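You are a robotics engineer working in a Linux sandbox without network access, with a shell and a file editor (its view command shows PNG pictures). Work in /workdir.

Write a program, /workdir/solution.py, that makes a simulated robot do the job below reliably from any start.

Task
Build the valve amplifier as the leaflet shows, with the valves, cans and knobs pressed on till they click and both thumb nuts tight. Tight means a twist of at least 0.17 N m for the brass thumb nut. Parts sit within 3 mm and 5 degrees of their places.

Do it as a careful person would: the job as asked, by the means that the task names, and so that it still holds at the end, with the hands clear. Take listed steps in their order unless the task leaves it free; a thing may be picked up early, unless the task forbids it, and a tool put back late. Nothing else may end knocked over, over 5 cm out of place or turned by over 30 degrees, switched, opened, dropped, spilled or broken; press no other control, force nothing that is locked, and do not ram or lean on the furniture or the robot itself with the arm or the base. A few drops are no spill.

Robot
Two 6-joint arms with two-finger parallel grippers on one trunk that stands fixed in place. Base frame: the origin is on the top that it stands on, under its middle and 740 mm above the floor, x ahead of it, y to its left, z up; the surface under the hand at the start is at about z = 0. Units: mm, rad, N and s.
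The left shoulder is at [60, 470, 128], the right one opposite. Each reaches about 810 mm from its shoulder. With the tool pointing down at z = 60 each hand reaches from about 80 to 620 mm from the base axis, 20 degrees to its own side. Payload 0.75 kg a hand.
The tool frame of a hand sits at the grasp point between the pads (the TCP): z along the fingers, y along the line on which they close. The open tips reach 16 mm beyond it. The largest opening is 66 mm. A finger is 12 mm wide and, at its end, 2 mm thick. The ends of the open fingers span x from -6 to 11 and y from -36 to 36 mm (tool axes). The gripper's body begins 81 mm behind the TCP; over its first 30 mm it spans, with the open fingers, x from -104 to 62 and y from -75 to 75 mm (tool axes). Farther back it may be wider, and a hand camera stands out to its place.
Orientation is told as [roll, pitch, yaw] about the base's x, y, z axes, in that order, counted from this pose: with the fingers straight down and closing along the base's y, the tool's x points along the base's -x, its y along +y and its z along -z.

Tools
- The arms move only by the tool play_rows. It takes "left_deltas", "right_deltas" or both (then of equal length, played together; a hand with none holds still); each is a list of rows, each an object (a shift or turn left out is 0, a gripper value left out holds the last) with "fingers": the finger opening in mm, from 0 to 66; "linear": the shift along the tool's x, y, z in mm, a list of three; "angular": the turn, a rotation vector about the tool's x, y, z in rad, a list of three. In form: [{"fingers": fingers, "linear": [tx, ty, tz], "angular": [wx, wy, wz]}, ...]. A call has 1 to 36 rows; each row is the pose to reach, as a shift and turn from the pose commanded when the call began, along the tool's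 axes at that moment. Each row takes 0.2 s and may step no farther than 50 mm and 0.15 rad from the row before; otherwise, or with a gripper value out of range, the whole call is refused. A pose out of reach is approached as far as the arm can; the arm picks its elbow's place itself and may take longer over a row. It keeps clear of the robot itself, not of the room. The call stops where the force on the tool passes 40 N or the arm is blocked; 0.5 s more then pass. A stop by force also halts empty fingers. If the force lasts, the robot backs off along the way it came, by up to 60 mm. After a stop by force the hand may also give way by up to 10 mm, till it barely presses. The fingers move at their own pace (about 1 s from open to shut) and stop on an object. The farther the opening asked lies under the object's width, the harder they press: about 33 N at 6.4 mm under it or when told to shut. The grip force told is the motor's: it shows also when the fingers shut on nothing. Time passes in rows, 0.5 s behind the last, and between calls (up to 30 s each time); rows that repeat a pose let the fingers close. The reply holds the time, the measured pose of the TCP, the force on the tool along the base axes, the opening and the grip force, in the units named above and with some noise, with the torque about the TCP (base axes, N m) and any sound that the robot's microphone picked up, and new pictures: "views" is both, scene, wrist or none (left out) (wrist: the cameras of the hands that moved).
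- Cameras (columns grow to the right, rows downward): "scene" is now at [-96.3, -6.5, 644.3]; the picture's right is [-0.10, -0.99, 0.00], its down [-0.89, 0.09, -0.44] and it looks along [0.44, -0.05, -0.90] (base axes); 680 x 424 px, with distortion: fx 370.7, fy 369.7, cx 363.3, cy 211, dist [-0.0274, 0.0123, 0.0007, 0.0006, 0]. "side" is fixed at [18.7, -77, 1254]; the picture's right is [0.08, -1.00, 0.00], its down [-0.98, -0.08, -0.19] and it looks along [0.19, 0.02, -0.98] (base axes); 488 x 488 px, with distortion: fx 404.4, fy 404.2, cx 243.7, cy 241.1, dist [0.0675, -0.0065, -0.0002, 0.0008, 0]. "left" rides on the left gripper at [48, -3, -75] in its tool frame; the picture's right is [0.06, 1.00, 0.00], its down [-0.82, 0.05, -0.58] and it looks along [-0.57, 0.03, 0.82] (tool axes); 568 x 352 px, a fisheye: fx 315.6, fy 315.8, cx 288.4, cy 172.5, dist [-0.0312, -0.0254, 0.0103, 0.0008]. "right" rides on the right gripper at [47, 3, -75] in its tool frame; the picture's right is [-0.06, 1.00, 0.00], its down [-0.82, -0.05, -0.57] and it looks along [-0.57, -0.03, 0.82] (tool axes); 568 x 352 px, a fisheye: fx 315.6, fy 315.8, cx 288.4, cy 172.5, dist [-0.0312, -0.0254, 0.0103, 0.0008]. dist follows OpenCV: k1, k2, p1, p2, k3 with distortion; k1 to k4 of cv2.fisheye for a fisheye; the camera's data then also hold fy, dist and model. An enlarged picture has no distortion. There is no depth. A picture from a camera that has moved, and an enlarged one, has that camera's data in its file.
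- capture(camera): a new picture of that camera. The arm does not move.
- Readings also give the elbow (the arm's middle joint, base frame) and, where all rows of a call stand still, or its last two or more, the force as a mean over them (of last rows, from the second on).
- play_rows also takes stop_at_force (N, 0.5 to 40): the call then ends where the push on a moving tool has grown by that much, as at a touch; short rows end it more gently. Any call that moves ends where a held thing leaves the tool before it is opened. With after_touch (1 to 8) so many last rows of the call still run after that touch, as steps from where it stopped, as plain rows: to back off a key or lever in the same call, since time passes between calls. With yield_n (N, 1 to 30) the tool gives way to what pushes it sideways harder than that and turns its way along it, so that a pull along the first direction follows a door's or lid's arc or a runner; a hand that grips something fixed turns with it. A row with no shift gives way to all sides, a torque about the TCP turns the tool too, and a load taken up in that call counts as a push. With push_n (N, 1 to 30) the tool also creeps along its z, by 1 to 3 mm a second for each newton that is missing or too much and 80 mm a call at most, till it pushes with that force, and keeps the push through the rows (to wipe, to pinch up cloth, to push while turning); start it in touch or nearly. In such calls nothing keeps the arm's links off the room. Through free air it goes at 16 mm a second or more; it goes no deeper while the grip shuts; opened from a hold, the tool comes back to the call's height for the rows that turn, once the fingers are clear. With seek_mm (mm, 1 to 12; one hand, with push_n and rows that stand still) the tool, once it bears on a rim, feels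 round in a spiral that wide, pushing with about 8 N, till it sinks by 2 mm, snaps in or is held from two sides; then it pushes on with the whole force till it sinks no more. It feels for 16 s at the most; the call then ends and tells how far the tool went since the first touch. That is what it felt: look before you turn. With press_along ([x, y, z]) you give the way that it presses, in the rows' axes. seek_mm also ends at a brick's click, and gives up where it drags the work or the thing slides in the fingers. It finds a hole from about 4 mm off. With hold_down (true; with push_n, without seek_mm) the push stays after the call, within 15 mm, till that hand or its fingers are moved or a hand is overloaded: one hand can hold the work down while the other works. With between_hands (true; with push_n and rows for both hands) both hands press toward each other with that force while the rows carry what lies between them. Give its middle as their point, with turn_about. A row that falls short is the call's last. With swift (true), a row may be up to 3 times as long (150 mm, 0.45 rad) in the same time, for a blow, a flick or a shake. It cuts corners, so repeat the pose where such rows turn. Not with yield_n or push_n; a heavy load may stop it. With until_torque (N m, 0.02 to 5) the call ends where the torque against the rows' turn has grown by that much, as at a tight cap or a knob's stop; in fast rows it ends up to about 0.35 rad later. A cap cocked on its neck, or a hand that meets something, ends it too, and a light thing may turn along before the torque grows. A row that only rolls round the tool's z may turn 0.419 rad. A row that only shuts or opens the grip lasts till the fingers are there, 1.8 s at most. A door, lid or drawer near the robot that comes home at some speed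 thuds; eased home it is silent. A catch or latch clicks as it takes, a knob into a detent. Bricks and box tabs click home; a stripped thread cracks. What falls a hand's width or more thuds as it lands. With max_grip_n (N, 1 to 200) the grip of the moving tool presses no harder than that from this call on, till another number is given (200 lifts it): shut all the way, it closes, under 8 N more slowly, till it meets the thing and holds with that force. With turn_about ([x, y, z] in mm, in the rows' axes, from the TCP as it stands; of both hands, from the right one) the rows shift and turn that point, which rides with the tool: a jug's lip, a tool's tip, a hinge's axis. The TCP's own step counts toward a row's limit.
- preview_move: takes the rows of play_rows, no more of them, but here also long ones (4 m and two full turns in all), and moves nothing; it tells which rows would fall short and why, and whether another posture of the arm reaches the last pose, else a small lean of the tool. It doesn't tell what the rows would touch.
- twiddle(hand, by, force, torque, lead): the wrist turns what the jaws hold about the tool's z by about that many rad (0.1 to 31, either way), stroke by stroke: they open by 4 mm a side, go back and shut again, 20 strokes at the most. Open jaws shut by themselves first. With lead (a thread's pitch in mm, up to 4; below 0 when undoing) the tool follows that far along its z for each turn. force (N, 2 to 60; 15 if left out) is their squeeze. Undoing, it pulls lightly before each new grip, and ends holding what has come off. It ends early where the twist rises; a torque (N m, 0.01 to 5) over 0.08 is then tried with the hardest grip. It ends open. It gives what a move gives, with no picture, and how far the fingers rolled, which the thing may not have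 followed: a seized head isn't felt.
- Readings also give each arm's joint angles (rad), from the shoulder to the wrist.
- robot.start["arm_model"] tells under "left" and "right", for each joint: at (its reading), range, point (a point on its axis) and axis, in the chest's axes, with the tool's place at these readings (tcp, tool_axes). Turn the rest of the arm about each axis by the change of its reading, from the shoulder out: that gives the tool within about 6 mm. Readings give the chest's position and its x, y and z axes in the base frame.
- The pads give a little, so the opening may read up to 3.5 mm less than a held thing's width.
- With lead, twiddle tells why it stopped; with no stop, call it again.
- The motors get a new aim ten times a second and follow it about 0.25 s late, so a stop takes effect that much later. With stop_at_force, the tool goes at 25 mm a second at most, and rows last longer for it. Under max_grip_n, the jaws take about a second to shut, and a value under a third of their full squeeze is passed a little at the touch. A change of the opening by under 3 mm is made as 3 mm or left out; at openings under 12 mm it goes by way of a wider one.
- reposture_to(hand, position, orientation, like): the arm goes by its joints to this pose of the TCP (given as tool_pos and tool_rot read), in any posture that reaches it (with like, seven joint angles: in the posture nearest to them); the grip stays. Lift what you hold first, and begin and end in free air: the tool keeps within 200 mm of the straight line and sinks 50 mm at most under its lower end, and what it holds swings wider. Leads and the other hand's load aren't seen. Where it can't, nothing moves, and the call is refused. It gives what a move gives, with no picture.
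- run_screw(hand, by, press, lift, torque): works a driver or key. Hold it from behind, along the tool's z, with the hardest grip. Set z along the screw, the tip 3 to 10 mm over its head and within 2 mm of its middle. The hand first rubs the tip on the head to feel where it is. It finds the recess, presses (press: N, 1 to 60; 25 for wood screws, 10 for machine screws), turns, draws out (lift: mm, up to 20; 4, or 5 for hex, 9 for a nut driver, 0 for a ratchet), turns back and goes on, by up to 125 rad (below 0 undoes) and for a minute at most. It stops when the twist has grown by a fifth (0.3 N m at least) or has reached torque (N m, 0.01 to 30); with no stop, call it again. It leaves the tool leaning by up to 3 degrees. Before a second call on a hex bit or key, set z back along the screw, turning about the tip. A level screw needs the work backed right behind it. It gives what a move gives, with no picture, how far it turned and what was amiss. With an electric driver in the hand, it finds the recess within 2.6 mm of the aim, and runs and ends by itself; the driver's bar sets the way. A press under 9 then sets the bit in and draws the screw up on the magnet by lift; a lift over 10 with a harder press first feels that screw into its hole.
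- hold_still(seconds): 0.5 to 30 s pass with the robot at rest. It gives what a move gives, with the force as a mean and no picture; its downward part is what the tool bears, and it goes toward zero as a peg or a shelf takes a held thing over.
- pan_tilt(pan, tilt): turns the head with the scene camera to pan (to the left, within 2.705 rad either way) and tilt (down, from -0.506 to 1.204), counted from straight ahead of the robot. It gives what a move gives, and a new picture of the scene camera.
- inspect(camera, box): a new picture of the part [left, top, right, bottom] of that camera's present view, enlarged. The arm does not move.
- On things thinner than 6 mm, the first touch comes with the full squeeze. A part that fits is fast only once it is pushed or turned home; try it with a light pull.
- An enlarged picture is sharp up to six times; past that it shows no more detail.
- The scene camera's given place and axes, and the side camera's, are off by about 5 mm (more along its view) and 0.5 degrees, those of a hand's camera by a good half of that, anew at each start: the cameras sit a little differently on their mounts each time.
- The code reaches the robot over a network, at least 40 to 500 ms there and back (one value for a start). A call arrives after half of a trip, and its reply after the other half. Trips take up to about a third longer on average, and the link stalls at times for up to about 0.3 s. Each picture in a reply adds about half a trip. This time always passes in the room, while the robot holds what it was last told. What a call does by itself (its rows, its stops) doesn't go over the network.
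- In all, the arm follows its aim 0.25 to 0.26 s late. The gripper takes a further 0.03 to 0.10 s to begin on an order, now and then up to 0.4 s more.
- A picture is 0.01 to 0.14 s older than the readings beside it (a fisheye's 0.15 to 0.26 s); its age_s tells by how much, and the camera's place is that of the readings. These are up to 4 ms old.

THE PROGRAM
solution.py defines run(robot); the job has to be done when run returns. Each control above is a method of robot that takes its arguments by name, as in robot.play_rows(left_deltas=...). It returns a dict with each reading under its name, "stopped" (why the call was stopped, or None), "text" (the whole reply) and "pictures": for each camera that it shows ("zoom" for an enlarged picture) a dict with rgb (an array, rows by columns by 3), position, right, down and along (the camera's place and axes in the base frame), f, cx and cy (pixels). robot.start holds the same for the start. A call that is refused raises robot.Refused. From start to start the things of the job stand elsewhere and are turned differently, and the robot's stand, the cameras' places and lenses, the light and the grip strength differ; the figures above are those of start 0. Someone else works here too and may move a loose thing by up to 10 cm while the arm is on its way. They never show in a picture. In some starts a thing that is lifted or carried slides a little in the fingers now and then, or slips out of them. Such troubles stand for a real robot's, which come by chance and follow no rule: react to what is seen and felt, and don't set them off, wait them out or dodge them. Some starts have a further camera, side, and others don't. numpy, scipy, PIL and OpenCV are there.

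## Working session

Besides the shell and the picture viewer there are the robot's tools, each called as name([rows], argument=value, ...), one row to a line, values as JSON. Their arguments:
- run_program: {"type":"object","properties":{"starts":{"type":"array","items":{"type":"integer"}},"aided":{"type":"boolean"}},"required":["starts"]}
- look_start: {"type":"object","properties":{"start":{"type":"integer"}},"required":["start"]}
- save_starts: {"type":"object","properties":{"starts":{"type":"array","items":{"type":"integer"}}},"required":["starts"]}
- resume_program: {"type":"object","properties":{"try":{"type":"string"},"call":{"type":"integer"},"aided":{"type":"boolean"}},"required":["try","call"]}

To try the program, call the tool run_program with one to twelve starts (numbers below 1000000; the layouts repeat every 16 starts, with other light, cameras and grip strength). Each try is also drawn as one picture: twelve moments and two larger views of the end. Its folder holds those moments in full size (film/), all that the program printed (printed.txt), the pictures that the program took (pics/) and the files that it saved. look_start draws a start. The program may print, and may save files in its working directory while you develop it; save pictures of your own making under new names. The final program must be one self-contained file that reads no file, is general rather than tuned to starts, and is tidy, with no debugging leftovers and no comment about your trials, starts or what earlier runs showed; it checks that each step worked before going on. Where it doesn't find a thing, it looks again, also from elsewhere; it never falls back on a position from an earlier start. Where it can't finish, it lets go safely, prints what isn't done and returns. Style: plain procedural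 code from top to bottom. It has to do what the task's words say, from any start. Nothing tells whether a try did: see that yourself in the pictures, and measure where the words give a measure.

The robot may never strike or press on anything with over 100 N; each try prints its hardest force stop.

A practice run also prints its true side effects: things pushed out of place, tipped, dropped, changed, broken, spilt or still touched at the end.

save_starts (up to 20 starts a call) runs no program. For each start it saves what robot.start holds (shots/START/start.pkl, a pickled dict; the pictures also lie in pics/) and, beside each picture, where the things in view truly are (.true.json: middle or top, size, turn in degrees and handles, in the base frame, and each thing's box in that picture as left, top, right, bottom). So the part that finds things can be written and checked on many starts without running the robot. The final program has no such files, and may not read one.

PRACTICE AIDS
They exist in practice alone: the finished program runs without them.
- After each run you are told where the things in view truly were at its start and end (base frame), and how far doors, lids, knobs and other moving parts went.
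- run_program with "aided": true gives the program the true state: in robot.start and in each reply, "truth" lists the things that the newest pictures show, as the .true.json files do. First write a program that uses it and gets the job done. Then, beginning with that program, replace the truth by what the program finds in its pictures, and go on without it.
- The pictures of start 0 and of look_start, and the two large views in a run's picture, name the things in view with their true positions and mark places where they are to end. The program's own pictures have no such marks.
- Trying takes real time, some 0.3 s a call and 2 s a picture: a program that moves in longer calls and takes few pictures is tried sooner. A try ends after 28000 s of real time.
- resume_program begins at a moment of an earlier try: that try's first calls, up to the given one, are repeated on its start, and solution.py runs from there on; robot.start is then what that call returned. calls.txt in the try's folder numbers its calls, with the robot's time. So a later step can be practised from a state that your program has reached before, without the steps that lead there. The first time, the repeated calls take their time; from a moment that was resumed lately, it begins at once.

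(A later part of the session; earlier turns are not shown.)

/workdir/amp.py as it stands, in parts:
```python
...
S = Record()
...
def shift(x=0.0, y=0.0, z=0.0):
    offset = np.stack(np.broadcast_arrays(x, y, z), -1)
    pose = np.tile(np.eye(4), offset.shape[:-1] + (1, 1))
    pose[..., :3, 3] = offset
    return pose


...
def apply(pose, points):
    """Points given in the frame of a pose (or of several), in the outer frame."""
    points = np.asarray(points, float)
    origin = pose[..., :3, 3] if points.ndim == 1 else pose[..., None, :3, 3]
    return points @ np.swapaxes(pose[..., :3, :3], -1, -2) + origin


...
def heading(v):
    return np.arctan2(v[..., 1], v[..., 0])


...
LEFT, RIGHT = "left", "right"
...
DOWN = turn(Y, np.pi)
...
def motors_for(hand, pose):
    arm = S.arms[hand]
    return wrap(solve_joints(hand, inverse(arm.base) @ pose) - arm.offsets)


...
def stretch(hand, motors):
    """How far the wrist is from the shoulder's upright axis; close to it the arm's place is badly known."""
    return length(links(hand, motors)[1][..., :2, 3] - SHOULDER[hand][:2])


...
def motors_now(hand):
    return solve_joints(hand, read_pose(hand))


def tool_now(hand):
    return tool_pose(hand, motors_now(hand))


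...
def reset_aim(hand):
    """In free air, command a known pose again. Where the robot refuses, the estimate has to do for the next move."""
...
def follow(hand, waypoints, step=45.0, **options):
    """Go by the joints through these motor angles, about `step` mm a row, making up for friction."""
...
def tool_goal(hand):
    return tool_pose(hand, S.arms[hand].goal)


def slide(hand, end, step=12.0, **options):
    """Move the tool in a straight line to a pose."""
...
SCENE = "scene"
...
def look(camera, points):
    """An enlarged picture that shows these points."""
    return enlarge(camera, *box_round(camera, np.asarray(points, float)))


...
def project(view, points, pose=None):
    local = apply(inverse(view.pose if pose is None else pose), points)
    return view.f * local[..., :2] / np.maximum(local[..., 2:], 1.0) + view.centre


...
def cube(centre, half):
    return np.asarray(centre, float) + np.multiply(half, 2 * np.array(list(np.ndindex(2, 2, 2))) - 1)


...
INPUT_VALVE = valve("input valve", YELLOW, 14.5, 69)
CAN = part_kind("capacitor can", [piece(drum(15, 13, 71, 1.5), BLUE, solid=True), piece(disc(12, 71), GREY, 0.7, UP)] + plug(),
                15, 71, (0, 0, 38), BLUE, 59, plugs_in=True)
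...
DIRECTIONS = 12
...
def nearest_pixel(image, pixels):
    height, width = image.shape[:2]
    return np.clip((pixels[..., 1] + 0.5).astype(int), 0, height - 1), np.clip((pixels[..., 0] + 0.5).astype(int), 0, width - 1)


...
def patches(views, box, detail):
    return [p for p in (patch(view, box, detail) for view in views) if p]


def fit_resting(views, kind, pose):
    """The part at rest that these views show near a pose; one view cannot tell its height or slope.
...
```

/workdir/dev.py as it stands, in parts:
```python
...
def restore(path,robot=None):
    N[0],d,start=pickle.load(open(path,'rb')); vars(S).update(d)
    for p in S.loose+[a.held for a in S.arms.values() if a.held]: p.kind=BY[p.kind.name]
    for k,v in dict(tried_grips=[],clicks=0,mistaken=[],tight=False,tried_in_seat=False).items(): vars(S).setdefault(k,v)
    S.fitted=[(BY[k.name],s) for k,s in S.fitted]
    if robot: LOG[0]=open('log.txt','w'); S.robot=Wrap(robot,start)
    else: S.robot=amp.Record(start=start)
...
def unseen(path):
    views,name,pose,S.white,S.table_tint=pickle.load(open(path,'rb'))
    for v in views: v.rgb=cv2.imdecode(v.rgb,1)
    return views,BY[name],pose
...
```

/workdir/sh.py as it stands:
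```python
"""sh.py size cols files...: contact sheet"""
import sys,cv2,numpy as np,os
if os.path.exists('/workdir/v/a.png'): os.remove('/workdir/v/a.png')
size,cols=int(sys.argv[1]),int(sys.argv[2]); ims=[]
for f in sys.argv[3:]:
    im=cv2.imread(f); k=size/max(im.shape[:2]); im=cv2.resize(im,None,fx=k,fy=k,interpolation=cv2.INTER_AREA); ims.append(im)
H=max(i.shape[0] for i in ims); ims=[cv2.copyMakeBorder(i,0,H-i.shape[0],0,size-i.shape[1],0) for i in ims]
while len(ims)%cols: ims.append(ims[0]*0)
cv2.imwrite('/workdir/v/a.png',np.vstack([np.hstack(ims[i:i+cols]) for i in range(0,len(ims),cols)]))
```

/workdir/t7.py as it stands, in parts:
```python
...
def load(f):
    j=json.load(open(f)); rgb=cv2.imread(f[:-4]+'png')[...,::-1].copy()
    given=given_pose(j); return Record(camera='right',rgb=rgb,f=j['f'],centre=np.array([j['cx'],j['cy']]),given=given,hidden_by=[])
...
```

View /workdir/v/a.png

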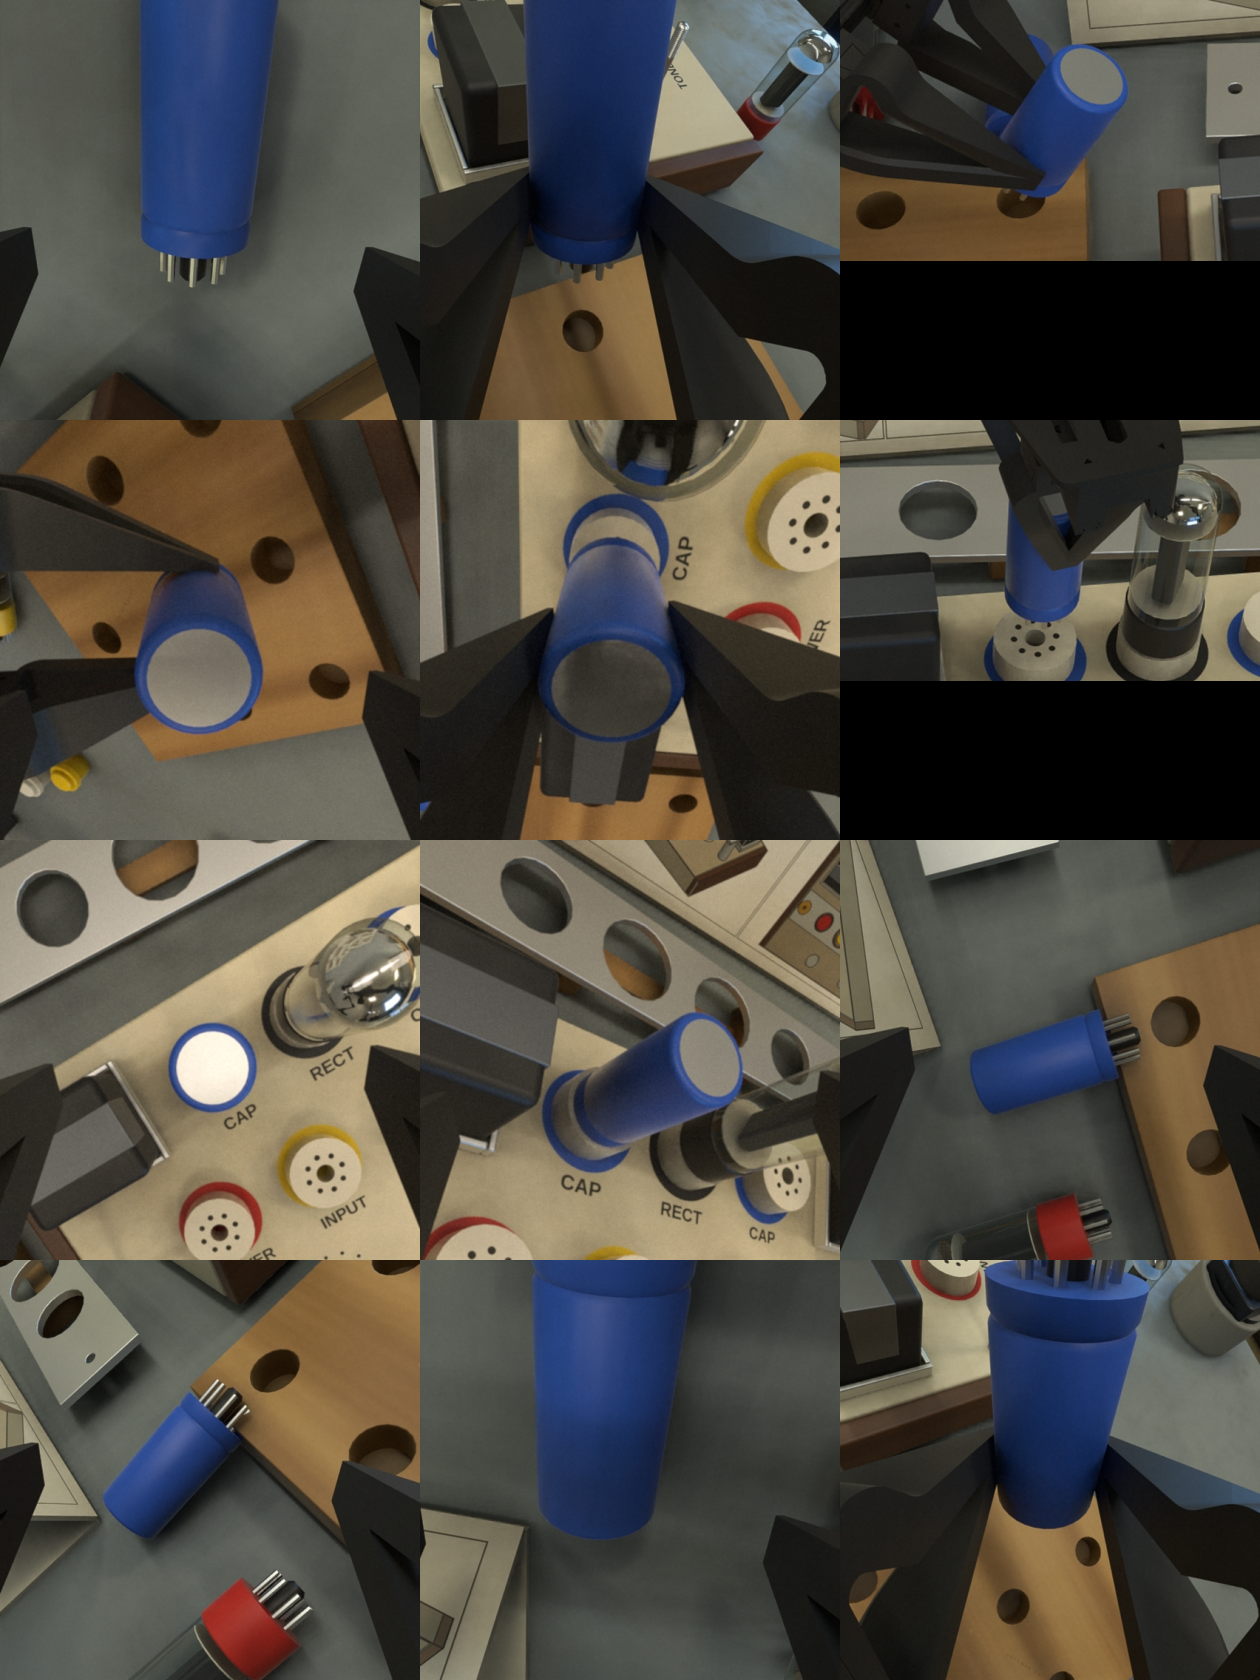

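```bash
cd /workdir/runs/034_start66 && awk '{print $1,$4}' calls.txt | awk '{if($2!=p){printf "%s:%s ",$1,substr($2,1,4)}; p=$2}' | tail -c 1500; echo; ls pics | grep png | sort -n | tail -60 | tr '\n' ' '
```

```text
85:play 687:insp 688:play 691:insp 692:play 694:insp 695:prev 697:play 700:insp 701:play 707:insp 709:play 718:repo 719:play 721:insp 722:play 724:insp 725:play 727:insp 728:play 730:insp 731:prev 733:play 737:insp 738:play 744:insp 746:play 755:repo 756:play 758:insp 759:play 761:insp 762:play 764:insp 765:play 767:insp 768:prev 770:play 774:insp 775:play 780:insp 784:play 788:insp 790:play 796:insp 797:play 799:insp 800:prev 802:play 805:insp 806:play 812:insp 814:play 822:repo 823:play 875:repo 876:play 878:insp 879:play 881:insp 882:play 885:insp 894:play 896:insp 897:play 899:insp 900:play 903:insp 904:play 906:insp 907:play 910:insp 911:play 913:insp 914:prev 916:play 921:insp 922:play 927:repo 928:play 929:insp 938:play 940:insp 941:play 943:insp 944:play 946:insp 947:play 949:insp 950:prev 953:play 956:insp 957:play 962:repo 963:play 964:insp 973:play 975:insp 976:play 978:insp 979:play 981:insp 982:play 984:insp 985:prev 989:play 992:insp 993:play 998:insp 1002:play 1006:insp 1008:play 1011:repo 1012:play 1014:insp 1015:play 1017:insp 1018:prev 1020:play 1023:insp 1024:play 1030:insp 1032:play 1040:repo 1041:play 1094:repo 1095:play 1097:insp 1098:play 1100:insp 1101:play 1103:insp 1104:play 1106:insp 1107:prev 1109:play 1112:insp 1113:play 1119:insp 1121:play 1131:repo 1132:play 1134:insp 1135:play 1137:insp 1138:play 1140:insp 1141:play 1143:insp 1144:prev 1146:play 1148:insp 1149:play 1155:insp 1157:play 1169:repo 1170:play 1172:insp 1173:play 1175:insp 1176:play 
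962_zoom.png 965_zoom.png 969_zoom.png 972_zoom.png 980_zoom.png 989_zoom.png 990_zoom.png 991_zoom.png 992_zoom.png 993_zoom.png 994_zoom.png 995_zoom.png 996_zoom.png 997_zoom.png 1000_zoom.png 1003_zoom.png 1006_zoom.png 1009_zoom.png 1016_zoom.png 1024_zoom.png 1025_zoom.png 1026_zoom.png 1027_zoom.png 1028_zoom.png 1029_zoom.png 1030_zoom.png 1031_zoom.png 1032_zoom.png 1035_zoom.png 1038_zoom.png 1041_zoom.png 1044_zoom.png 1052_zoom.png 1058_zoom.png 1059_zoom.png 1060_zoom.png 1061_zoom.png 1067_zoom.png 1068_zoom.png 1075_zoom.png 1078_zoom.png 1084_zoom.png 1091_zoom.png 1092_zoom.png 1159_zoom.png 1162_zoom.png 1165_zoom.png 1169_zoom.png 1175_zoom.png 1182_zoom.png 1183_zoom.png 1197_zoom.png 1200_zoom.png 1203_zoom.png 1206_zoom.png 1211_zoom.png 1218_zoom.png 1219_zoom.png 1236_zoom.png 1239_zoom.png 
```

```bash
cd /workdir; ls runs/034_start66/pics | grep png | sort -n | tail -75 | head -16 | tr '\n' ' '; python3 sh.py 320 4 $(ls runs/034_start66/pics/*.png | awk -F/ '{n=$4+0; if((n>=900&&n<=940)||(n>=955&&n<=982)||(n>=1000&&n<=1016)||(n>=1035&&n<=1052)) print n,$0}' | sort -n | cut -d' ' -f2 | awk 'NR<=2||NR>11' | head -20)
```

```text
869_zoom.png 870_zoom.png 937_zoom.png 940_zoom.png 944_zoom.png 945_zoom.png 946_zoom.png 947_zoom.png 948_zoom.png 949_zoom.png 950_zoom.png 951_zoom.png 952_zoom.png 955_zoom.png 958_zoom.png 962_zoom.png 
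```

View /workdir/v/a.png

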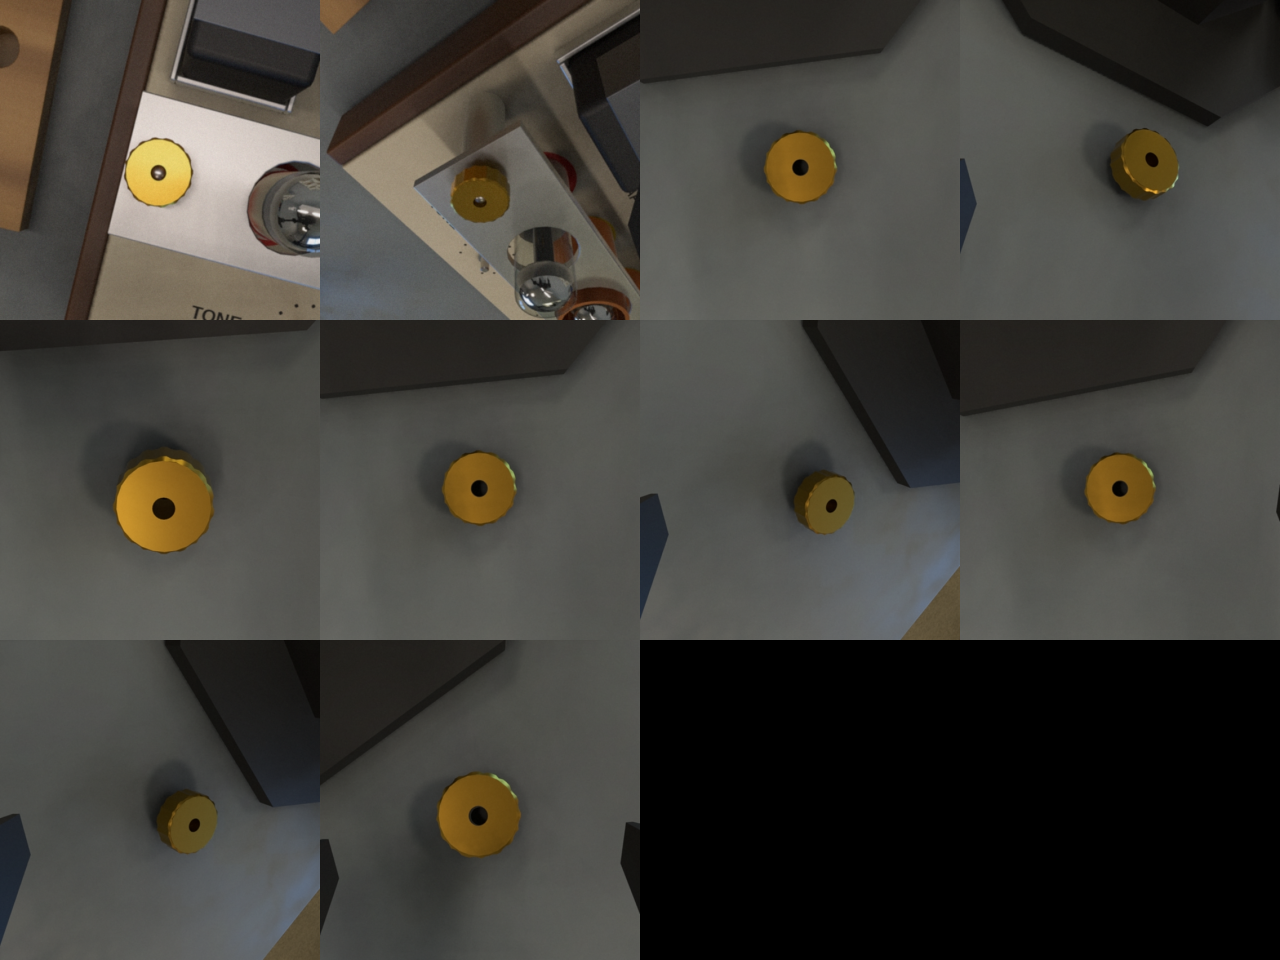

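```bash
cd /workdir; cat > f1.py <<'E'
import glob,builtins,pickle,sys
from dev import *
import amp
from amp import *
P=builtins.print
fs=[]
for f in sorted(glob.glob('runs/03[123]_*/seen/*_examine.pkl')):
    d=pickle.load(open(f,'rb'))
    if d[1]=='capacitor can' and abs(d[2][2,2])<0.9: fs.append(f)
P(len(fs))
def texture(views,pose):
    out=[]
    for v in patches(views,apply(pose,cube((0,0,35),(35,35,55))),4.0):
        pts=np.array([(x,y,z) for x in range(-7,8) for y in range(-7,8) for z in (4,6,8,10) if x*x+y*y<50])
        px=project(v,apply(pose,pts)); ax=np.diff(project(v,apply(pose,[(0,0,0),(0,0,10)])),axis=0)[0]
        d=int(round((heading(ax)+np.pi/2)*DIRECTIONS/np.pi))%DIRECTIONS
        out.append(v.edges[d][nearest_pixel(v.tint,px)].mean())
    return np.array(out)
for f in fs:
    views,kind,pose=unseen(f)
    a=fit_resting(views,kind,pose); fl=a.pose@shift(z=42)@DOWN@shift(z=-42); b=fit_resting(views,kind,fl)
    P(f[5:30],'%.2f %.1f | %.2f %.1f  margin %.1f'%(a.score,a.evidence,b.score,b.evidence,a.evidence-b.evidence),texture(views,a.pose),texture(views,b.pose))
E
python3 f1.py
```

```text
107
032_start12/seen/0204_exa 0.52 57.0 | 0.46 47.1  margin 9.9 [0.65 0.59] [0.03 0.04]
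032_start12/seen/0263_exa 0.53 60.7 | 0.46 46.3  margin 14.5 [0.7  0.72] [0.02 0.02]
032_start13/seen/0221_exa 0.52 57.8 | 0.48 50.7  margin 7.0 [0.52 0.73] [0.03 0.05]
032_start13/seen/0283_exa 0.48 53.3 | 0.44 42.1  margin 11.1 [0.7  0.73] [0.05 0.04]
032_start14/seen/0209_exa 0.53 60.4 | 0.46 45.8  margin 14.6 [0.69 0.74] [0.   0.03]
032_start14/seen/0303_exa 0.56 66.8 | 0.49 51.5  margin 15.3 [0.72 0.7 ] [0.   0.02]
032_start15/seen/0245_exa 0.52 60.7 | 0.44 41.8  margin 18.9 [0.75 0.8 ] [0.02 0.03]
032_start15/seen/0306_exa 0.58 70.4 | 0.55 60.6  margin 9.8 [0.73 0.68] [0.01 0.05]
032_start39/seen/0201_exa 0.53 60.8 | 0.48 50.1  margin 10.6 [0.66 0.56] [0.03 0.05]
032_start39/seen/0226_exa 0.53 59.8 | 0.48 50.8  margin 9.0 [0.58 0.38] [0.04 0.11]
032_start39/seen/0232_exa 0.41 41.4 | 0.41 36.1  margin 5.3 [0.71 0.7 ] [0.08 0.05]
032_start39/seen/0238_exa 0.57 68.0 | 0.55 62.7  margin 5.3 [0.58 0.52] [0.06 0.04]
032_start39/seen/0296_exa 0.48 55.6 | 0.39 32.9  margin 22.7 [0.71 0.66] [0.07 0.08]
032_start40/seen/0272_exa 0.54 63.2 | 0.48 48.5  margin 14.8 [0.65 0.68] [0.02 0.02]
032_start40/seen/0333_exa 0.53 60.5 | 0.48 48.5  margin 12.0 [0.69 0.69] [0.01 0.04]
032_start41/seen/0242_exa 0.44 44.7 | 0.40 35.3  margin 9.5 [0.55 0.72] [0.02 0.02]
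032_start41/seen/0303_exa 0.47 49.3 | 0.42 38.8  margin 10.4 [0.67 0.69] [0.   0.02]
032_start42/seen/0214_exa 0.49 52.8 | 0.44 41.9  margin 10.9 [0.63 0.77] [0.   0.01]
032_start42/seen/0276_exa 0.48 51.9 | 0.42 38.4  margin 13.5 [0.75 0.76] [0.04 0.02]
032_start43/seen/0207_exa 0.49 55.3 | 0.43 40.6  margin 14.7 [0.61 0.8 ] [0.01 0.04]
032_start43/seen/0302_exa 0.51 58.0 | 0.48 52.3  margin 5.7 [0.56 0.26] [0.   0.03]
032_start48/seen/0210_exa 0.47 53.3 | 0.42 39.7  margin 13.6 [0.67 0.51] [0.01 0.02]
032_start48/seen/0274_exa 0.50 57.3 | 0.38 31.4  margin 25.9 [0.66 0.67] [0.03 0.04]
032_start49/seen/0213_exa 0.55 65.2 | 0.46 47.1  margin 18.1 [0.61 0.74] [0.03 0.04]
032_start49/seen/0272_exa 0.52 62.8 | 0.37 29.9  margin 32.9 [0.63 0.75] [0.02 0.05]
032_start52/seen/0212_exa 0.57 66.8 | 0.49 51.3  margin 15.4 [0.7  0.62] [0.02 0.01]
032_start52/seen/0281_exa 0.49 50.8 | 0.44 43.4  margin 7.3 [0.59 0.52] [0.01 0.09]
033_start50/seen/0574_exa 0.45 44.9 | 0.41 37.1  margin 7.8 [0.67 0.66] [0.02 0.05]
033_start50/seen/0608_exa 0.41 38.9 | 0.35 26.4  margin 12.5 [0.76 0.65] [0.02 0.05]
033_start50/seen/0614_exa 0.43 42.4 | 0.36 29.6  margin 12.8 [0.7 0.6] [0.02 0.09]
033_start50/seen/0620_exa 0.50 54.3 | 0.44 42.2  margin 12.1 [0.72 0.63] [0.02 0.05]
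033_start50/seen/0723_exa 0.41 37.3 | 0.33 22.8  margin 14.5 [0.66 0.65] [0.03 0.04]
033_start50/seen/0729_exa 0.41 37.9 | 0.37 29.1  margin 8.8 [0.64 0.67] [0.03 0.03]
033_start51/seen/0283_exa 0.56 66.4 | 0.44 45.4  margin 21.0 [0.64 0.5 ] [0.04 0.09]
033_start51/seen/0318_exa 0.55 62.2 | 0.50 53.5  margin 8.6 [0.58 0.48] [0.05 0.05]
033_start51/seen/0330_exa 0.53 58.5 | 0.51 55.2  margin 3.3 [0.61 0.46] [0.03 0.06]
033_start51/seen/0427_exa 0.50 55.3 | 0.44 43.8  margin 11.5 [0.54 0.75] [0.1  0.05]
033_start51/seen/0433_exa 0.49 56.6 | 0.44 41.5  margin 15.1 [0.66 0.78] [0.09 0.04]
033_start53/seen/0285_exa 0.60 73.1 | 0.53 59.2  margin 13.9 [0.69 0.79] [0.   0.01]
033_start53/seen/0318_exa 0.59 71.6 | 0.52 57.3  margin 14.3 [0.7  0.66] [0.   0.02]
033_start53/seen/0324_exa 0.56 64.0 | 0.50 54.4  margin 9.6 [0.66 0.72] [0.01 0.02]
033_start53/seen/0330_exa 0.52 59.1 | 0.48 50.4  margin 8.7 [0.73 0.61] [0.   0.02]
033_start53/seen/0389_exa 0.47 50.6 | 0.32 21.1  margin 29.6 [0.82 0.76] [0.   0.01]
033_start53/seen/0422_exa 0.53 59.5 | 0.44 45.5  margin 13.9 [0.49 0.46] [0.01 0.01]
033_start53/seen/0428_exa 0.53 64.0 | 0.52 56.6  margin 7.5 [0.64 0.7 ] [0. 0.]
033_start54/seen/0323_exa 0.57 69.4 | 0.51 53.5  margin 15.9 [0.71 0.73] [0.01 0.01]
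033_start54/seen/0355_exa 0.57 68.3 | 0.48 48.5  margin 19.8 [0.66 0.76] [0.   0.01]
033_start54/seen/0367_exa 0.60 73.3 | 0.51 54.0  margin 19.3 [0.72 0.75] [0.   0.01]
033_start54/seen/0467_exa 0.57 66.6 | 0.48 50.5  margin 16.0 [0.67 0.51] [0.   0.01]
033_start54/seen/0473_exa 0.58 68.4 | 0.51 55.3  margin 13.1 [0.64 0.51] [0.   0.01]
033_start56/seen/0630_exa 0.52 60.1 | 0.43 40.0  margin 20.1 [0.67 0.54] [0.03 0.03]
033_start56/seen/0695_exa 0.50 55.1 | 0.42 38.6  margin 16.4 [0.72 0.73] [0.02 0.03]
033_start56/seen/0751_exa 0.42 41.4 | 0.37 29.4  margin 12.0 [0.71 0.62] [0.04 0.14]
033_start56/seen/0757_exa 0.40 36.9 | 0.36 28.1  margin 8.8 [0.72 0.62] [0.04 0.13]
033_start56/seen/0788_exa 0.42 40.8 | 0.37 31.8  margin 9.1 [0.71 0.55] [0.04 0.17]
033_start56/seen/0794_exa 0.39 34.6 | 0.35 27.2  margin 7.5 [0.7  0.54] [0.02 0.17]
033_start56/seen/0826_exa 0.36 30.3 | 0.36 29.1  margin 1.2 [0.03 0.16] [0.71 0.39]
033_start56/seen/0832_exa 0.40 35.2 | 0.34 25.7  margin 9.5 [0.62 0.35] [0.07 0.13]
033_start56/seen/0862_exa 0.42 40.5 | 0.35 26.5  margin 14.0 [0.7 0.6] [0.04 0.08]
033_start56/seen/0868_exa 0.39 34.9 | 0.38 32.8  margin 2.1 [0.73 0.39] [0.04 0.16]
033_start56/seen/0900_exa 0.43 39.9 | 0.37 31.2  margin 8.7 [0.73 0.43] [0.04 0.11]
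033_start56/seen/0906_exa 0.45 46.9 | 0.39 33.4  margin 13.4 [0.71 0.64] [0.05 0.1 ]
033_start56/seen/0936_exa 0.50 55.4 | 0.44 42.4  margin 13.0 [0.71 0.71] [0.03 0.04]
033_start57/seen/0471_exa 0.58 67.3 | 0.49 52.9  margin 14.4 [0.58 0.57] [0.02 0.03]
033_start57/seen/0506_exa 0.51 59.4 | 0.49 50.6  margin 8.8 [0.65 0.67] [0.01 0.01]
033_start57/seen/0512_exa 0.50 57.2 | 0.38 33.0  margin 24.1 [0.59 0.53] [0.01 0.1 ]
033_start57/seen/0518_exa 0.57 71.5 | 0.55 63.0  margin 8.5 [0.7  0.74] [0.   0.03]
033_start57/seen/0582_exa 0.45 48.6 | 0.34 27.1  margin 21.5 [0.63 0.72] [0.01 0.06]
033_start57/seen/0614_exa 0.50 56.7 | 0.46 45.2  margin 11.4 [0.67 0.62] [0.02 0.01]
033_start57/seen/0620_exa 0.54 61.9 | 0.46 45.1  margin 16.8 [0.72 0.51] [0.01 0.02]
033_start60/seen/0323_exa 0.52 59.6 | 0.47 47.9  margin 11.7 [0.7  0.72] [0.   0.01]
033_start60/seen/0358_exa 0.52 62.1 | 0.51 54.4  margin 7.8 [0.61 0.52] [0.02 0.03]
033_start60/seen/0365_exa 0.53 60.6 | 0.47 47.9  margin 12.8 [0.69 0.56] [0.01 0.03]
033_start60/seen/0371_exa 0.56 66.2 | 0.48 48.6  margin 17.6 [0.68 0.53] [0.01 0.04]
033_start60/seen/0433_exa 0.49 55.2 | 0.46 45.5  margin 9.7 [0.64 0.62] [0.01 0.  ]
033_start60/seen/0469_exa 0.55 62.9 | 0.46 46.7  margin 16.2 [0.65 0.66] [0. 0.]
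033_start60/seen/0475_exa 0.55 64.0 | 0.47 46.9  margin 17.1 [0.67 0.66] [0.01 0.01]
033_start61/seen/0495_exa 0.46 47.8 | 0.41 38.1  margin 9.7 [0.67 0.63] [0.01 0.02]
033_start61/seen/0530_exa 0.52 57.3 | 0.45 44.9  margin 12.3 [0.68 0.71] [0.04 0.14]
033_start61/seen/0536_exa 0.50 54.8 | 0.46 46.9  margin 7.8 [0.69 0.72] [0.02 0.03]
033_start61/seen/0542_exa 0.55 64.1 | 0.48 49.9  margin 14.2 [0.58 0.73] [0.03 0.03]
033_start61/seen/0601_exa 0.50 54.6 | 0.45 44.9  margin 9.7 [0.64 0.67] [0.03 0.14]
033_start61/seen/0640_exa 0.36 29.2 | 0.31 19.5  margin 9.6 [0.69 0.57] [0.02 0.04]
033_start61/seen/0646_exa 0.37 30.6 | 0.34 24.6  margin 5.9 [0.62 0.54] [0.02 0.02]
033_start61/seen/0666_exa 0.38 31.4 | 0.34 24.6  margin 6.8 [0.62 0.56] [0.02 0.02]
033_start61/seen/0672_exa 0.36 27.8 | 0.34 25.1  margin 2.7 [0.71 0.57] [0.02 0.03]
033_start61/seen/0692_exa 0.37 31.6 | 0.31 20.1  margin 11.5 [0.67 0.49] [0.02 0.02]
033_start61/seen/0698_exa 0.35 27.4 | 0.34 24.5  margin 2.9 [0.61 0.48] [0.02 0.03]
033_start61/seen/0718_exa 0.37 30.8 | 0.32 21.9  margin 8.9 [0.66 0.46] [0.03 0.04]
033_start61/seen/0724_exa 0.35 27.2 | 0.28 14.9  margin 12.3 [0.64 0.43] [0.03 0.03]
033_start61/seen/0744_exa 0.38 31.9 | 0.33 24.0  margin 7.9 [0.66 0.48] [0.03 0.03]
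033_start61/seen/0750_exa 0.38 32.2 | 0.31 20.6  margin 11.7 [0.6  0.47] [0.02 0.03]
033_start62/seen/0438_exa 0.51 57.2 | 0.46 45.8  margin 11.4 [0.7  0.67] [0.03 0.04]
033_start62/seen/0481_exa 0.44 47.6 | 0.35 28.7  margin 19.0 [0.68 0.7 ] [0.05 0.16]
033_start62/seen/0487_exa 0.45 47.9 | 0.33 24.3  margin 23.6 [0.71 0.66] [0.05 0.11]
033_start62/seen/0586_exa 0.56 66.9 | 0.52 56.9  margin 10.0 [0.64 0.68] [0.04 0.04]
033_start62/seen/0592_exa 0.47 49.2 | 0.42 38.7  margin 10.6 [0.65 0.67] [0.05 0.05]
033_start62/seen/0623_exa 0.55 66.6 | 0.53 58.3  margin 8.3 [0.61 0.68] [0.03 0.04]
033_start62/seen/0629_exa 0.51 55.1 | 0.47 46.8  margin 8.3 [0.66 0.51] [0.04 0.06]
033_start64/seen/0296_exa 0.55 61.0 | 0.45 45.3  margin 15.7 [0.57 0.47] [0.02 0.04]
033_start64/seen/0330_exa 0.53 61.7 | 0.45 44.7  margin 17.0 [0.56 0.69] [0.02 0.06]
033_start64/seen/0336_exa 0.52 61.6 | 0.48 50.0  margin 11.6 [0.56 0.61] [0.03 0.02]
033_start64/seen/0342_exa 0.52 61.9 | 0.46 45.9  margin 16.0 [0.59 0.71] [0.04 0.02]
033_start64/seen/0410_exa 0.49 54.9 | 0.43 40.1  margin 14.8 [0.58 0.71] [0.02 0.05]
033_start64/seen/0447_exa 0.47 50.9 | 0.45 44.6  margin 6.4 [0.61 0.47] [0.02 0.04]
033_start64/seen/0453_exa 0.49 52.3 | 0.46 45.6  margin 6.7 [0.62 0.5 ] [0.03 0.04]
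033_start64/seen/0484_exa 0.53 62.3 | 0.43 40.2  margin 22.1 [0.55 0.66] [0.01 0.01]
```

```bash
cd /workdir; grep -H "blocked" runs/03[0-3]_*/acts.txt | grep -v preview | cut -c1-330 | head -20; cat lg.sh
```

```text
runs/033_start51/acts.txt:1520 play_rows {'right_deltas': 19} t=3418.0 p=[335.9, -139.9, 151.5] F=[-1.0, -26.2, 0.6] w=50.1 g=30.5 stop=stopped in row 5 (right hand): the arm was blocked; the commanded pose is n stops so far: 1
runs/033_start51/acts.txt:1526 play_rows {'right_deltas': 17} t=3423.6 p=[368.4, -372.8, 167.8] F=[-0.2, -3.3, -0.8] w=47.6 g=11.4 stop=stopped in row 13 (right hand): the arm was blocked; the commanded pose is  heard: pop | stops so far: 2
runs/033_start53/acts.txt:119 play_rows {'right_deltas': 26} t=242.1 p=[623.6, -389.4, 88.4] F=[-6.0, -0.2, -5.8] w=45.7 g=30.3 stop=stopped in row 5 (right hand): the arm was blocked; the commanded pose is n stops so far: 1
runs/033_start53/acts.txt:121 play_rows {'right_deltas': 26} t=244.8 p=[622.7, -387.7, 90.5] F=[-5.1, 0.1, -5.2] w=45.7 g=30.1 stop=stopped in row 5 (right hand): the arm was blocked; the commanded pose is n stops so far: 2
runs/033_start53/acts.txt:127 play_rows {'right_deltas': 20} t=249.6 p=[620.3, -386.3, 98.8] F=[-3.2, -0.1, -4.0] w=45.7 g=30.1 stop=stopped in row 5 (right hand): the arm was blocked; the commanded pose is n stops so far: 3
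runs/033_start53/acts.txt:133 play_rows {'right_deltas': 6} t=254.0 p=[619.4, -385.2, 100.6] F=[-3.1, -0.7, -0.9] w=54.7 g=0.0 stop=stopped in row 5 (right hand): the arm was blocked (hand on something outsi stops so far: 4
runs/033_start53/acts.txt:173 play_rows {'right_deltas': 26} t=345.3 p=[619.6, -387.3, 93.7] F=[3.4, -0.1, -2.5] w=45.7 g=29.9 stop=stopped in row 5 (right hand): the arm was blocked; the commanded pose is n stops so far: 5
runs/033_start53/acts.txt:175 play_rows {'right_deltas': 24} t=348.0 p=[618.2, -386.6, 96.5] F=[-3.7, 0.1, -6.1] w=45.7 g=30.4 stop=stopped in row 5 (right hand): the arm was blocked; the commanded pose is n stops so far: 6
#!/bin/bash
# lg.sh RUN START from to [filter]
awk -v a=$3 -v b=$4 '{ if (match($0,/^\[[0-9]+ /)) n=substr($0,2,RLENGTH-2)+0; if (n>=a && n<=b) print }' runs/$1_start$2/log.txt | grep -v "${5:-settle\|snapshot}" | cut -c1-${6:-200} | sed 's/  */ /g'
```

```bash
cd /workdir; sed -n '113,121p;131,135p' runs/033_start53/acts.txt | cut -c1-260; ./lg.sh 033 53 95 260 'settle\|snapshot\|survey\|examined' 170 | head -60; python3 - <<'E'
import pickle
s=pickle.load(open('/workdir/runs/033_start53/s0.pkl','rb'))[2]
for j in s['arm_model']['right']['joints'] if 'joints' in s['arm_model']['right'] else [s['arm_model']['right']]: print(j)
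E
```

```text
113 inspect {'camera': 'right', 'box': [160, 0, 408, 217]}
114 play_rows {'right_deltas': 1, 'fingers': 62.0} t=232.5 p=[626.4, -396.9, 88.6] F=[2.3, 0.3, 1.1] w=63.7 g=0.0 stop=None 
115 play_rows {'right_deltas': 2} t=233.7 p=[627.0, -395.3, 84.9] F=[7.4, 0.7, 1.4] w=63.7 g=0.1 stop=None 
116 play_rows {'right_deltas': 5, 'stop_at_force': 12} t=236.7 p=[625.0, -390.7, 41.5] F=[2.7, 0.2, 0.6] w=63.7 g=0.1 stop=None 
117 play_rows {'right_deltas': 1, 'fingers': 0.0} t=238.5 p=[624.9, -390.2, 41.0] F=[1.7, -0.4, 6.0] w=45.7 g=30.2 stop=None 
118 play_rows {'right_deltas': 5} t=240.3 p=[623.3, -389.4, 84.2] F=[-9.9, -1.6, -5.6] w=45.7 g=30.3 stop=None 
119 play_rows {'right_deltas': 26} t=242.1 p=[623.6, -389.4, 88.4] F=[-6.0, -0.2, -5.8] w=45.7 g=30.3 stop=stopped in row 5 (right hand): the arm was blocked; the commanded pose is n stops so far: 1
120 reposture_to {'hand': 'right'} t=243.1 p=[622.2, -388.9, 81.0] F=[-5.1, -0.4, -4.3] w=45.7 g=30.2 stop=None stops so far: 1
121 play_rows {'right_deltas': 26} t=244.8 p=[622.7, -387.7, 90.5] F=[-5.1, 0.1, -5.2] w=45.7 g=30.1 stop=stopped in row 5 (right hand): the arm was blocked; the commanded pose is n stops so far: 2
131 inspect {'camera': 'scene', 'box': [367, 228, 582, 357]}
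132 reposture_to {'hand': 'right'} t=252.2 p=[619.7, -386.0, 96.3] F=[2.2, -0.9, -2.5] w=45.7 g=29.6 stop=None stops so far: 3
133 play_rows {'right_deltas': 6} t=254.0 p=[619.4, -385.2, 100.6] F=[-3.1, -0.7, -0.9] w=54.7 g=0.0 stop=stopped in row 5 (right hand): the arm was blocked (hand on something outsi stops so far: 4
134 play_rows {'right_deltas': 1, 'fingers': 0.0} t=255.5 p=[619.4, -385.1, 100.7] F=[-1.4, -0.5, -0.4] w=0.0 g=23.6 stop=None stops so far: 4
135 play_rows {'right_deltas': 1, 'fingers': 12.0} t=256.6 p=[619.4, -385.1, 100.7] F=[-2.5, 0.8, -0.8] w=12.0 g=0.1 stop=None stops so far: 4
[96 196s] travel right [335.62 -32.81 156.49] level 0.00 lack 0 [54. 54.]
[99 200s] seat output transformer [-0.2 0.28 0.67] [ 0. -0. 1.] 0.00
[99 200s] seat output transformer [-0.2 0.28 0.67] [ 0. -0. 1.] 0.00
[99 200s] ===== 1 output transformer
[99 200s] travel right [ 614.97 -401.08 146.42] level 215.00 lack 0 [54. 46.8]
[102 210s] travel right [ 639.18 -462.5 120.95] level 0.00 lack 0 [46.8 38.74]
[107 214s] grip right to fit it 42.00 lean 0.13 0.13 room 11.20 11.20 17.00 cost 2.60 reach 0.19 0
[107 214s] travel right [ 620.5 -400.38 103.53] level 0.00 lack 0.75 [38.74 26.61]
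[113 231s] last look 0.56 [ 0.09 -0.02 0.13]
[116 237s] reached [ 0.09 -0.44 1.53] True
[117 238s] closed right 45.70 [-6.07 0.46 39.55]
[118 240s] turn 16.26 -2.00 0.62 [ 0.8 -0.05 2.13 0.17 0.96 2.35]
[118 240s] travel right [ 264. -215.43 115.01] level 240.00 lack 0 [ 5.83 28. ]
[119 242s] PRINT Trouble: the hand was stopped on its way
[119 242s] TROUBLE the hand was stopped on its way 
[119 242s] turn 16.26 -2.00 0.62 [ 0.8 -0.05 2.13 0.17 0.96 2.35]
[120 243s] travel right [ 264. -215.43 115.01] level 240.00 lack 0 [ 6.4 28. ]
[121 245s] PRINT Trouble: the hand was stopped on its way
[121 245s] TROUBLE the hand was stopped on its way 
[125 245s] set down right [ 400. -290. 25.] [0. 0. 1.] 67.00 [-0.13 -0. -0.99]
[126 248s] travel right [ 403.63 -293.79 96.72] level 215.00 lack 0 [ 8.5 14.02]
[127 250s] PRINT Trouble: the hand was stopped on its way
[127 250s] TROUBLE the hand was stopped on its way 
[131 250s] set down right [ 400. -295. 25.] [0. 0. 1.] 67.00 [-0.13 -0. -0.99]
[132 252s] travel right [ 403.6 -298.82 96.67] level 215.00 lack 0 [16.73 13.97]
[134 252s] CHAOS output transformer right [619.4, -385.1, 100.7]
[134 256s] PRINT Trouble: the output transformer slipped out of the right hand
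[134 256s] TROUBLE the output transformer slipped out of the right hand 
[137 259s] travel right [ 224.53 -469.21 303.26] level 0.00 lack 0 [35.01 54. ]
[147 263s] travel right [ 610.37 -396.32 146.43] level 0.00 lack 0 [54. 49.25]
[150 302s] travel right [ 635.97 -457.34 120.69] level 0.00 lack 0 [49.25 38.17]
[153 306s] travel right [ 608.59 -395.2 147.83] level 0.00 lack 0 [38.17 51.03]
[156 315s] travel right [ 634.19 -456.22 122.09] level 0.00 lack 0 [51.03 39.5 ]
[161 320s] grip right to fit it 42.00 lean 0.13 0.13 room 5.47 5.47 17.00 cost 2.60 reach 0.25 0
[161 320s] travel right [ 615.57 -395.44 103.74] level 0.00 lack 0 [39.5 25.27]
[166 334s] last look 0.59 [ 0.07 -0.01 0.12]
[169 339s] reached [ 1.99 0.55 -2.32] True
[170 340s] reached [1.35 0.13 0.22] True
[171 342s] closed right 45.70 [-7.08 0.54 39.78]
[172 343s] turn 16.15 -2.90 0.61 [ 0.8 -0.05 2.13 0.17 0.96 2.36]
[172 343s] travel right [ 264. -214.52 115.37] level 240.00 lack 0 [ 5.78 28. ]
[173 345s] PRINT Trouble: the hand was stopped on its way
[173 345s] TROUBLE the hand was stopped on its way 
[173 345s] turn 16.15 -2.90 0.61 [ 0.8 -0.05 2.13 0.17 0.96 2.36]
[174 346s] travel right [ 264. -214.52 115.37] level 215.00 lack 0.65 [10.98 28. ]
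[175 348s] PRINT Trouble: the hand was stopped on its way
[175 348s] TROUBLE the hand was stopped on its way 
[175 348s] TROUBLE FAILED STEP 1
[179 348s] set down right [ 415. -345. 25.] [0. 0. 1.] 67.00 [-0.11 -0.07 -0.99]
[180 351s] travel right [ 417.73 -350.06 97.05] level 190.00 lack 0 [13.64 13.87]
[186 362s] held right [0.56 0.62] [ 1.11 -1.46 0.5 0. -0. 0. ] [0.59, 0.59, 0.59, 0.59, 0.59]
[192 373s] travel right [ 224.53 -469.21 303.26] level 0.00 lack 0 [54. 54.]
[193 376s] ===== 2 rectifier valve
[193 376s] travel left [489.47 156.04 164.31] level 0.00 lack 0 [54. 51.02]
[196 382s] travel left [431.03 104.26 143.94] level 0.00 lack 0 [51.02 54. ]
[201 386s] grip left to fit it 87.00 lean 0.39 0.39 room 54.00 40.33 43.52 cost 7.80 reach 0.33 1466
[201 386s] travel left [467.42 128.22 143.45] level 0.00 lack 0 [53.82 36.12]
[207 398s] last look 0.51 [-0.26 0.06 0.52]
[210 404s] reached [1.69 0.68 4.77] True
[211 405s] reached [-0.29 0.53 4.59] True
{'at': [0.64944, -0.09041, 0.0, 1.37008, 0.00279, 1.87239, 0.64804], 'range': [[-3.05433, 3.05433], [-1.81514, 1.22173], [0.0, 0.0], [0.03491, 3.10669], [-3.05433, 3.05433], [-1.8326, 2.19911], [-3.05433, 3.05433]], 'point': [[60.0, -470.0, -48.0], [60.0, -470.0, 0.0], [60.0, -470.0, 0.0], [85.7, -450.5, 304.2], [238.3, -334.6, 361.6], [314.5, -276.7, 390.3], [313.5, -277.2, 285.6]], 'axis': [[0.0, 0.0, 1.0], [-0.6047, 0.7964, 0.0], [0.0, 0.0, 0.0], [-0.6047, 0.7964, 0.0], [0.7629, 0.5793, 0.287], [-0.6054, 0.7959, 0.0026], [-0.0099, -0.0042, -0.9999]], 'slides': [False, False, False, False, False, False, False], 'tcp': [312.6, -277.6, 190.6], 'tool_axes': [[-1.0, -0.0014, 0.0091], [-0.0014, 1.0, -0.0042], [-0.0091, -0.0042, -1.0]]}
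```

```bash
cd /workdir; grep -rh "was blocked" runs/*/printed.txt runs/*/log.txt runs/*/calls.txt 2>/dev/null | cut -c1-300 | sort | uniq -c | sort -rn | head -5; ls runs/033_start53/*.pkl | tr '\n' ' '; python3 - <<'E'
import pickle,sys
sys.path.insert(0,'/workdir')
from dev import *
import builtins
for t in ('t0','t1','t2'):
    n,d,s=pickle.load(open(f'/workdir/runs/033_start53/{t}.pkl','rb'))
    builtins.print(n,d['now']['stopped'],d['now']['right_joint angles'],d['arms']['right'].goal)
builtins.print(d['leaflet'])
E
```

```text
runs/033_start53/s0.pkl runs/033_start53/s1.pkl runs/033_start53/s10.pkl runs/033_start53/s11.pkl runs/033_start53/s12.pkl runs/033_start53/s13.pkl runs/033_start53/s14.pkl runs/033_start53/s15.pkl runs/033_start53/s16.pkl runs/033_start53/s17.pkl runs/033_start53/s2.pkl runs/033_start53/s3.pkl runs/033_start53/s4.pkl runs/033_start53/s5.pkl runs/033_start53/s6.pkl runs/033_start53/s7.pkl runs/033_start53/s8.pkl runs/033_start53/s9.pkl runs/033_start53/t0.pkl runs/033_start53/t1.pkl runs/033_start53/t10.pkl runs/033_start53/t11.pkl runs/033_start53/t12.pkl runs/033_start53/t13.pkl runs/033_start53/t14.pkl runs/033_start53/t15.pkl runs/033_start53/t16.pkl runs/033_start53/t17.pkl runs/033_start53/t18.pkl runs/033_start53/t19.pkl runs/033_start53/t2.pkl runs/033_start53/t20.pkl runs/033_start53/t21.pkl runs/033_start53/t22.pkl runs/033_start53/t23.pkl runs/033_start53/t24.pkl runs/033_start53/t25.pkl runs/033_start53/t26.pkl runs/033_start53/t27.pkl runs/033_start53/t28.pkl runs/033_start53/t29.pkl runs/033_start53/t3.pkl runs/033_start53/t30.pkl runs/033_start53/t31.pkl runs/033_start53/t32.pkl runs/033_start53/t33.pkl runs/033_start53/t34.pkl runs/033_start53/t35.pkl runs/033_start53/t36.pkl runs/033_start53/t37.pkl runs/033_start53/t38.pkl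 runs/033_start53/t39.pkl runs/033_start53/t4.pkl runs/033_start53/t40.pkl runs/033_start53/t41.pkl runs/033_start53/t42.pkl runs/033_start53/t43.pkl runs/033_start53/t44.pkl runs/033_start53/t45.pkl runs/033_start53/t46.pkl runs/033_start53/t47.pkl runs/033_start53/t48.pkl runs/033_start53/t49.pkl runs/033_start53/t5.pkl runs/033_start53/t50.pkl runs/033_start53/t51.pkl runs/033_start53/t52.pkl runs/033_start53/t53.pkl runs/033_start53/t54.pkl runs/033_start53/t6.pkl runs/033_start53/t7.pkl runs/033_start53/t8.pkl runs/033_start53/t9.pkl 119 stopped in row 5 (right hand): the arm was blocked; the commanded pose is now the measured one [0.08, 0.895, 0.0, 0.623, 0.18, 1.637, 1.431] [0.08 0.9  0.62 0.18 1.64 1.43]
121 stopped in row 5 (right hand): the arm was blocked; the commanded pose is now the measured one [0.082, 0.899, 0.0, 0.611, 0.182, 1.649, 1.438] [0.08 0.9  0.61 0.18 1.65 1.44]
127 stopped in row 5 (right hand): the arm was blocked; the commanded pose is now the measured one [0.086, 0.876, 0.0, 0.627, 0.182, 1.651, 1.436] [0.09 0.87 0.63 0.18 1.65 1.44]
[[   0.82    0.02    0.57  524.  ]
 [  -0.02    1.     -0.01 -100.  ]
 [  -0.57    0.      0.82    0.  ]
 [   0.      0.      0.      1.  ]]
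```

```bash
cd /workdir; cat > solution.py <<'E'
import sys,os; sys.path.insert(0,'/workdir')
import amp
from dev import *; from amp import *
import dev,builtins
def run(robot):
    restore('/workdir/runs/033_start53/t0.pkl',robot)
    h=RIGHT
    def st(t): builtins.print(t,S.now['stopped'],tool_now(h)[:3,3],motors_now(h),S.arms[h].goal,stretch(h,motors_now(h)),S.now['right_contact_force'])
    v=look(SCENE,cube(tool_now(h)[:3,3]+(0,0,60),160)); cv2.imwrite('/workdir/v/a.png',v.rgb[...,::-1])
    reset_aim(h); st('reset')
    q=S.arms[h].goal.copy()
    follow(h,[q-0.1*np.eye(6)[1]],8.0); st('slow swing')
    reset_aim(h); follow(h,[q,q],15.0); st('back')
    p=tool_goal(h)
    follow(h,[motors_for(h,shift(-45,0,45)@p)],30.0); st('inward')
    reset_aim(h); q=S.arms[h].goal.copy()
    follow(h,[q-0.2*np.eye(6)[1]],30.0); st('swing')
    reset_aim(h); slide(h,shift(-45,0,45)@p); slide(h,p); st('back')
    follow(h,[motors_for(h,shift(-90,0,130)@p)],30.0); st('inward2')
E
```

```text
(no output)
```

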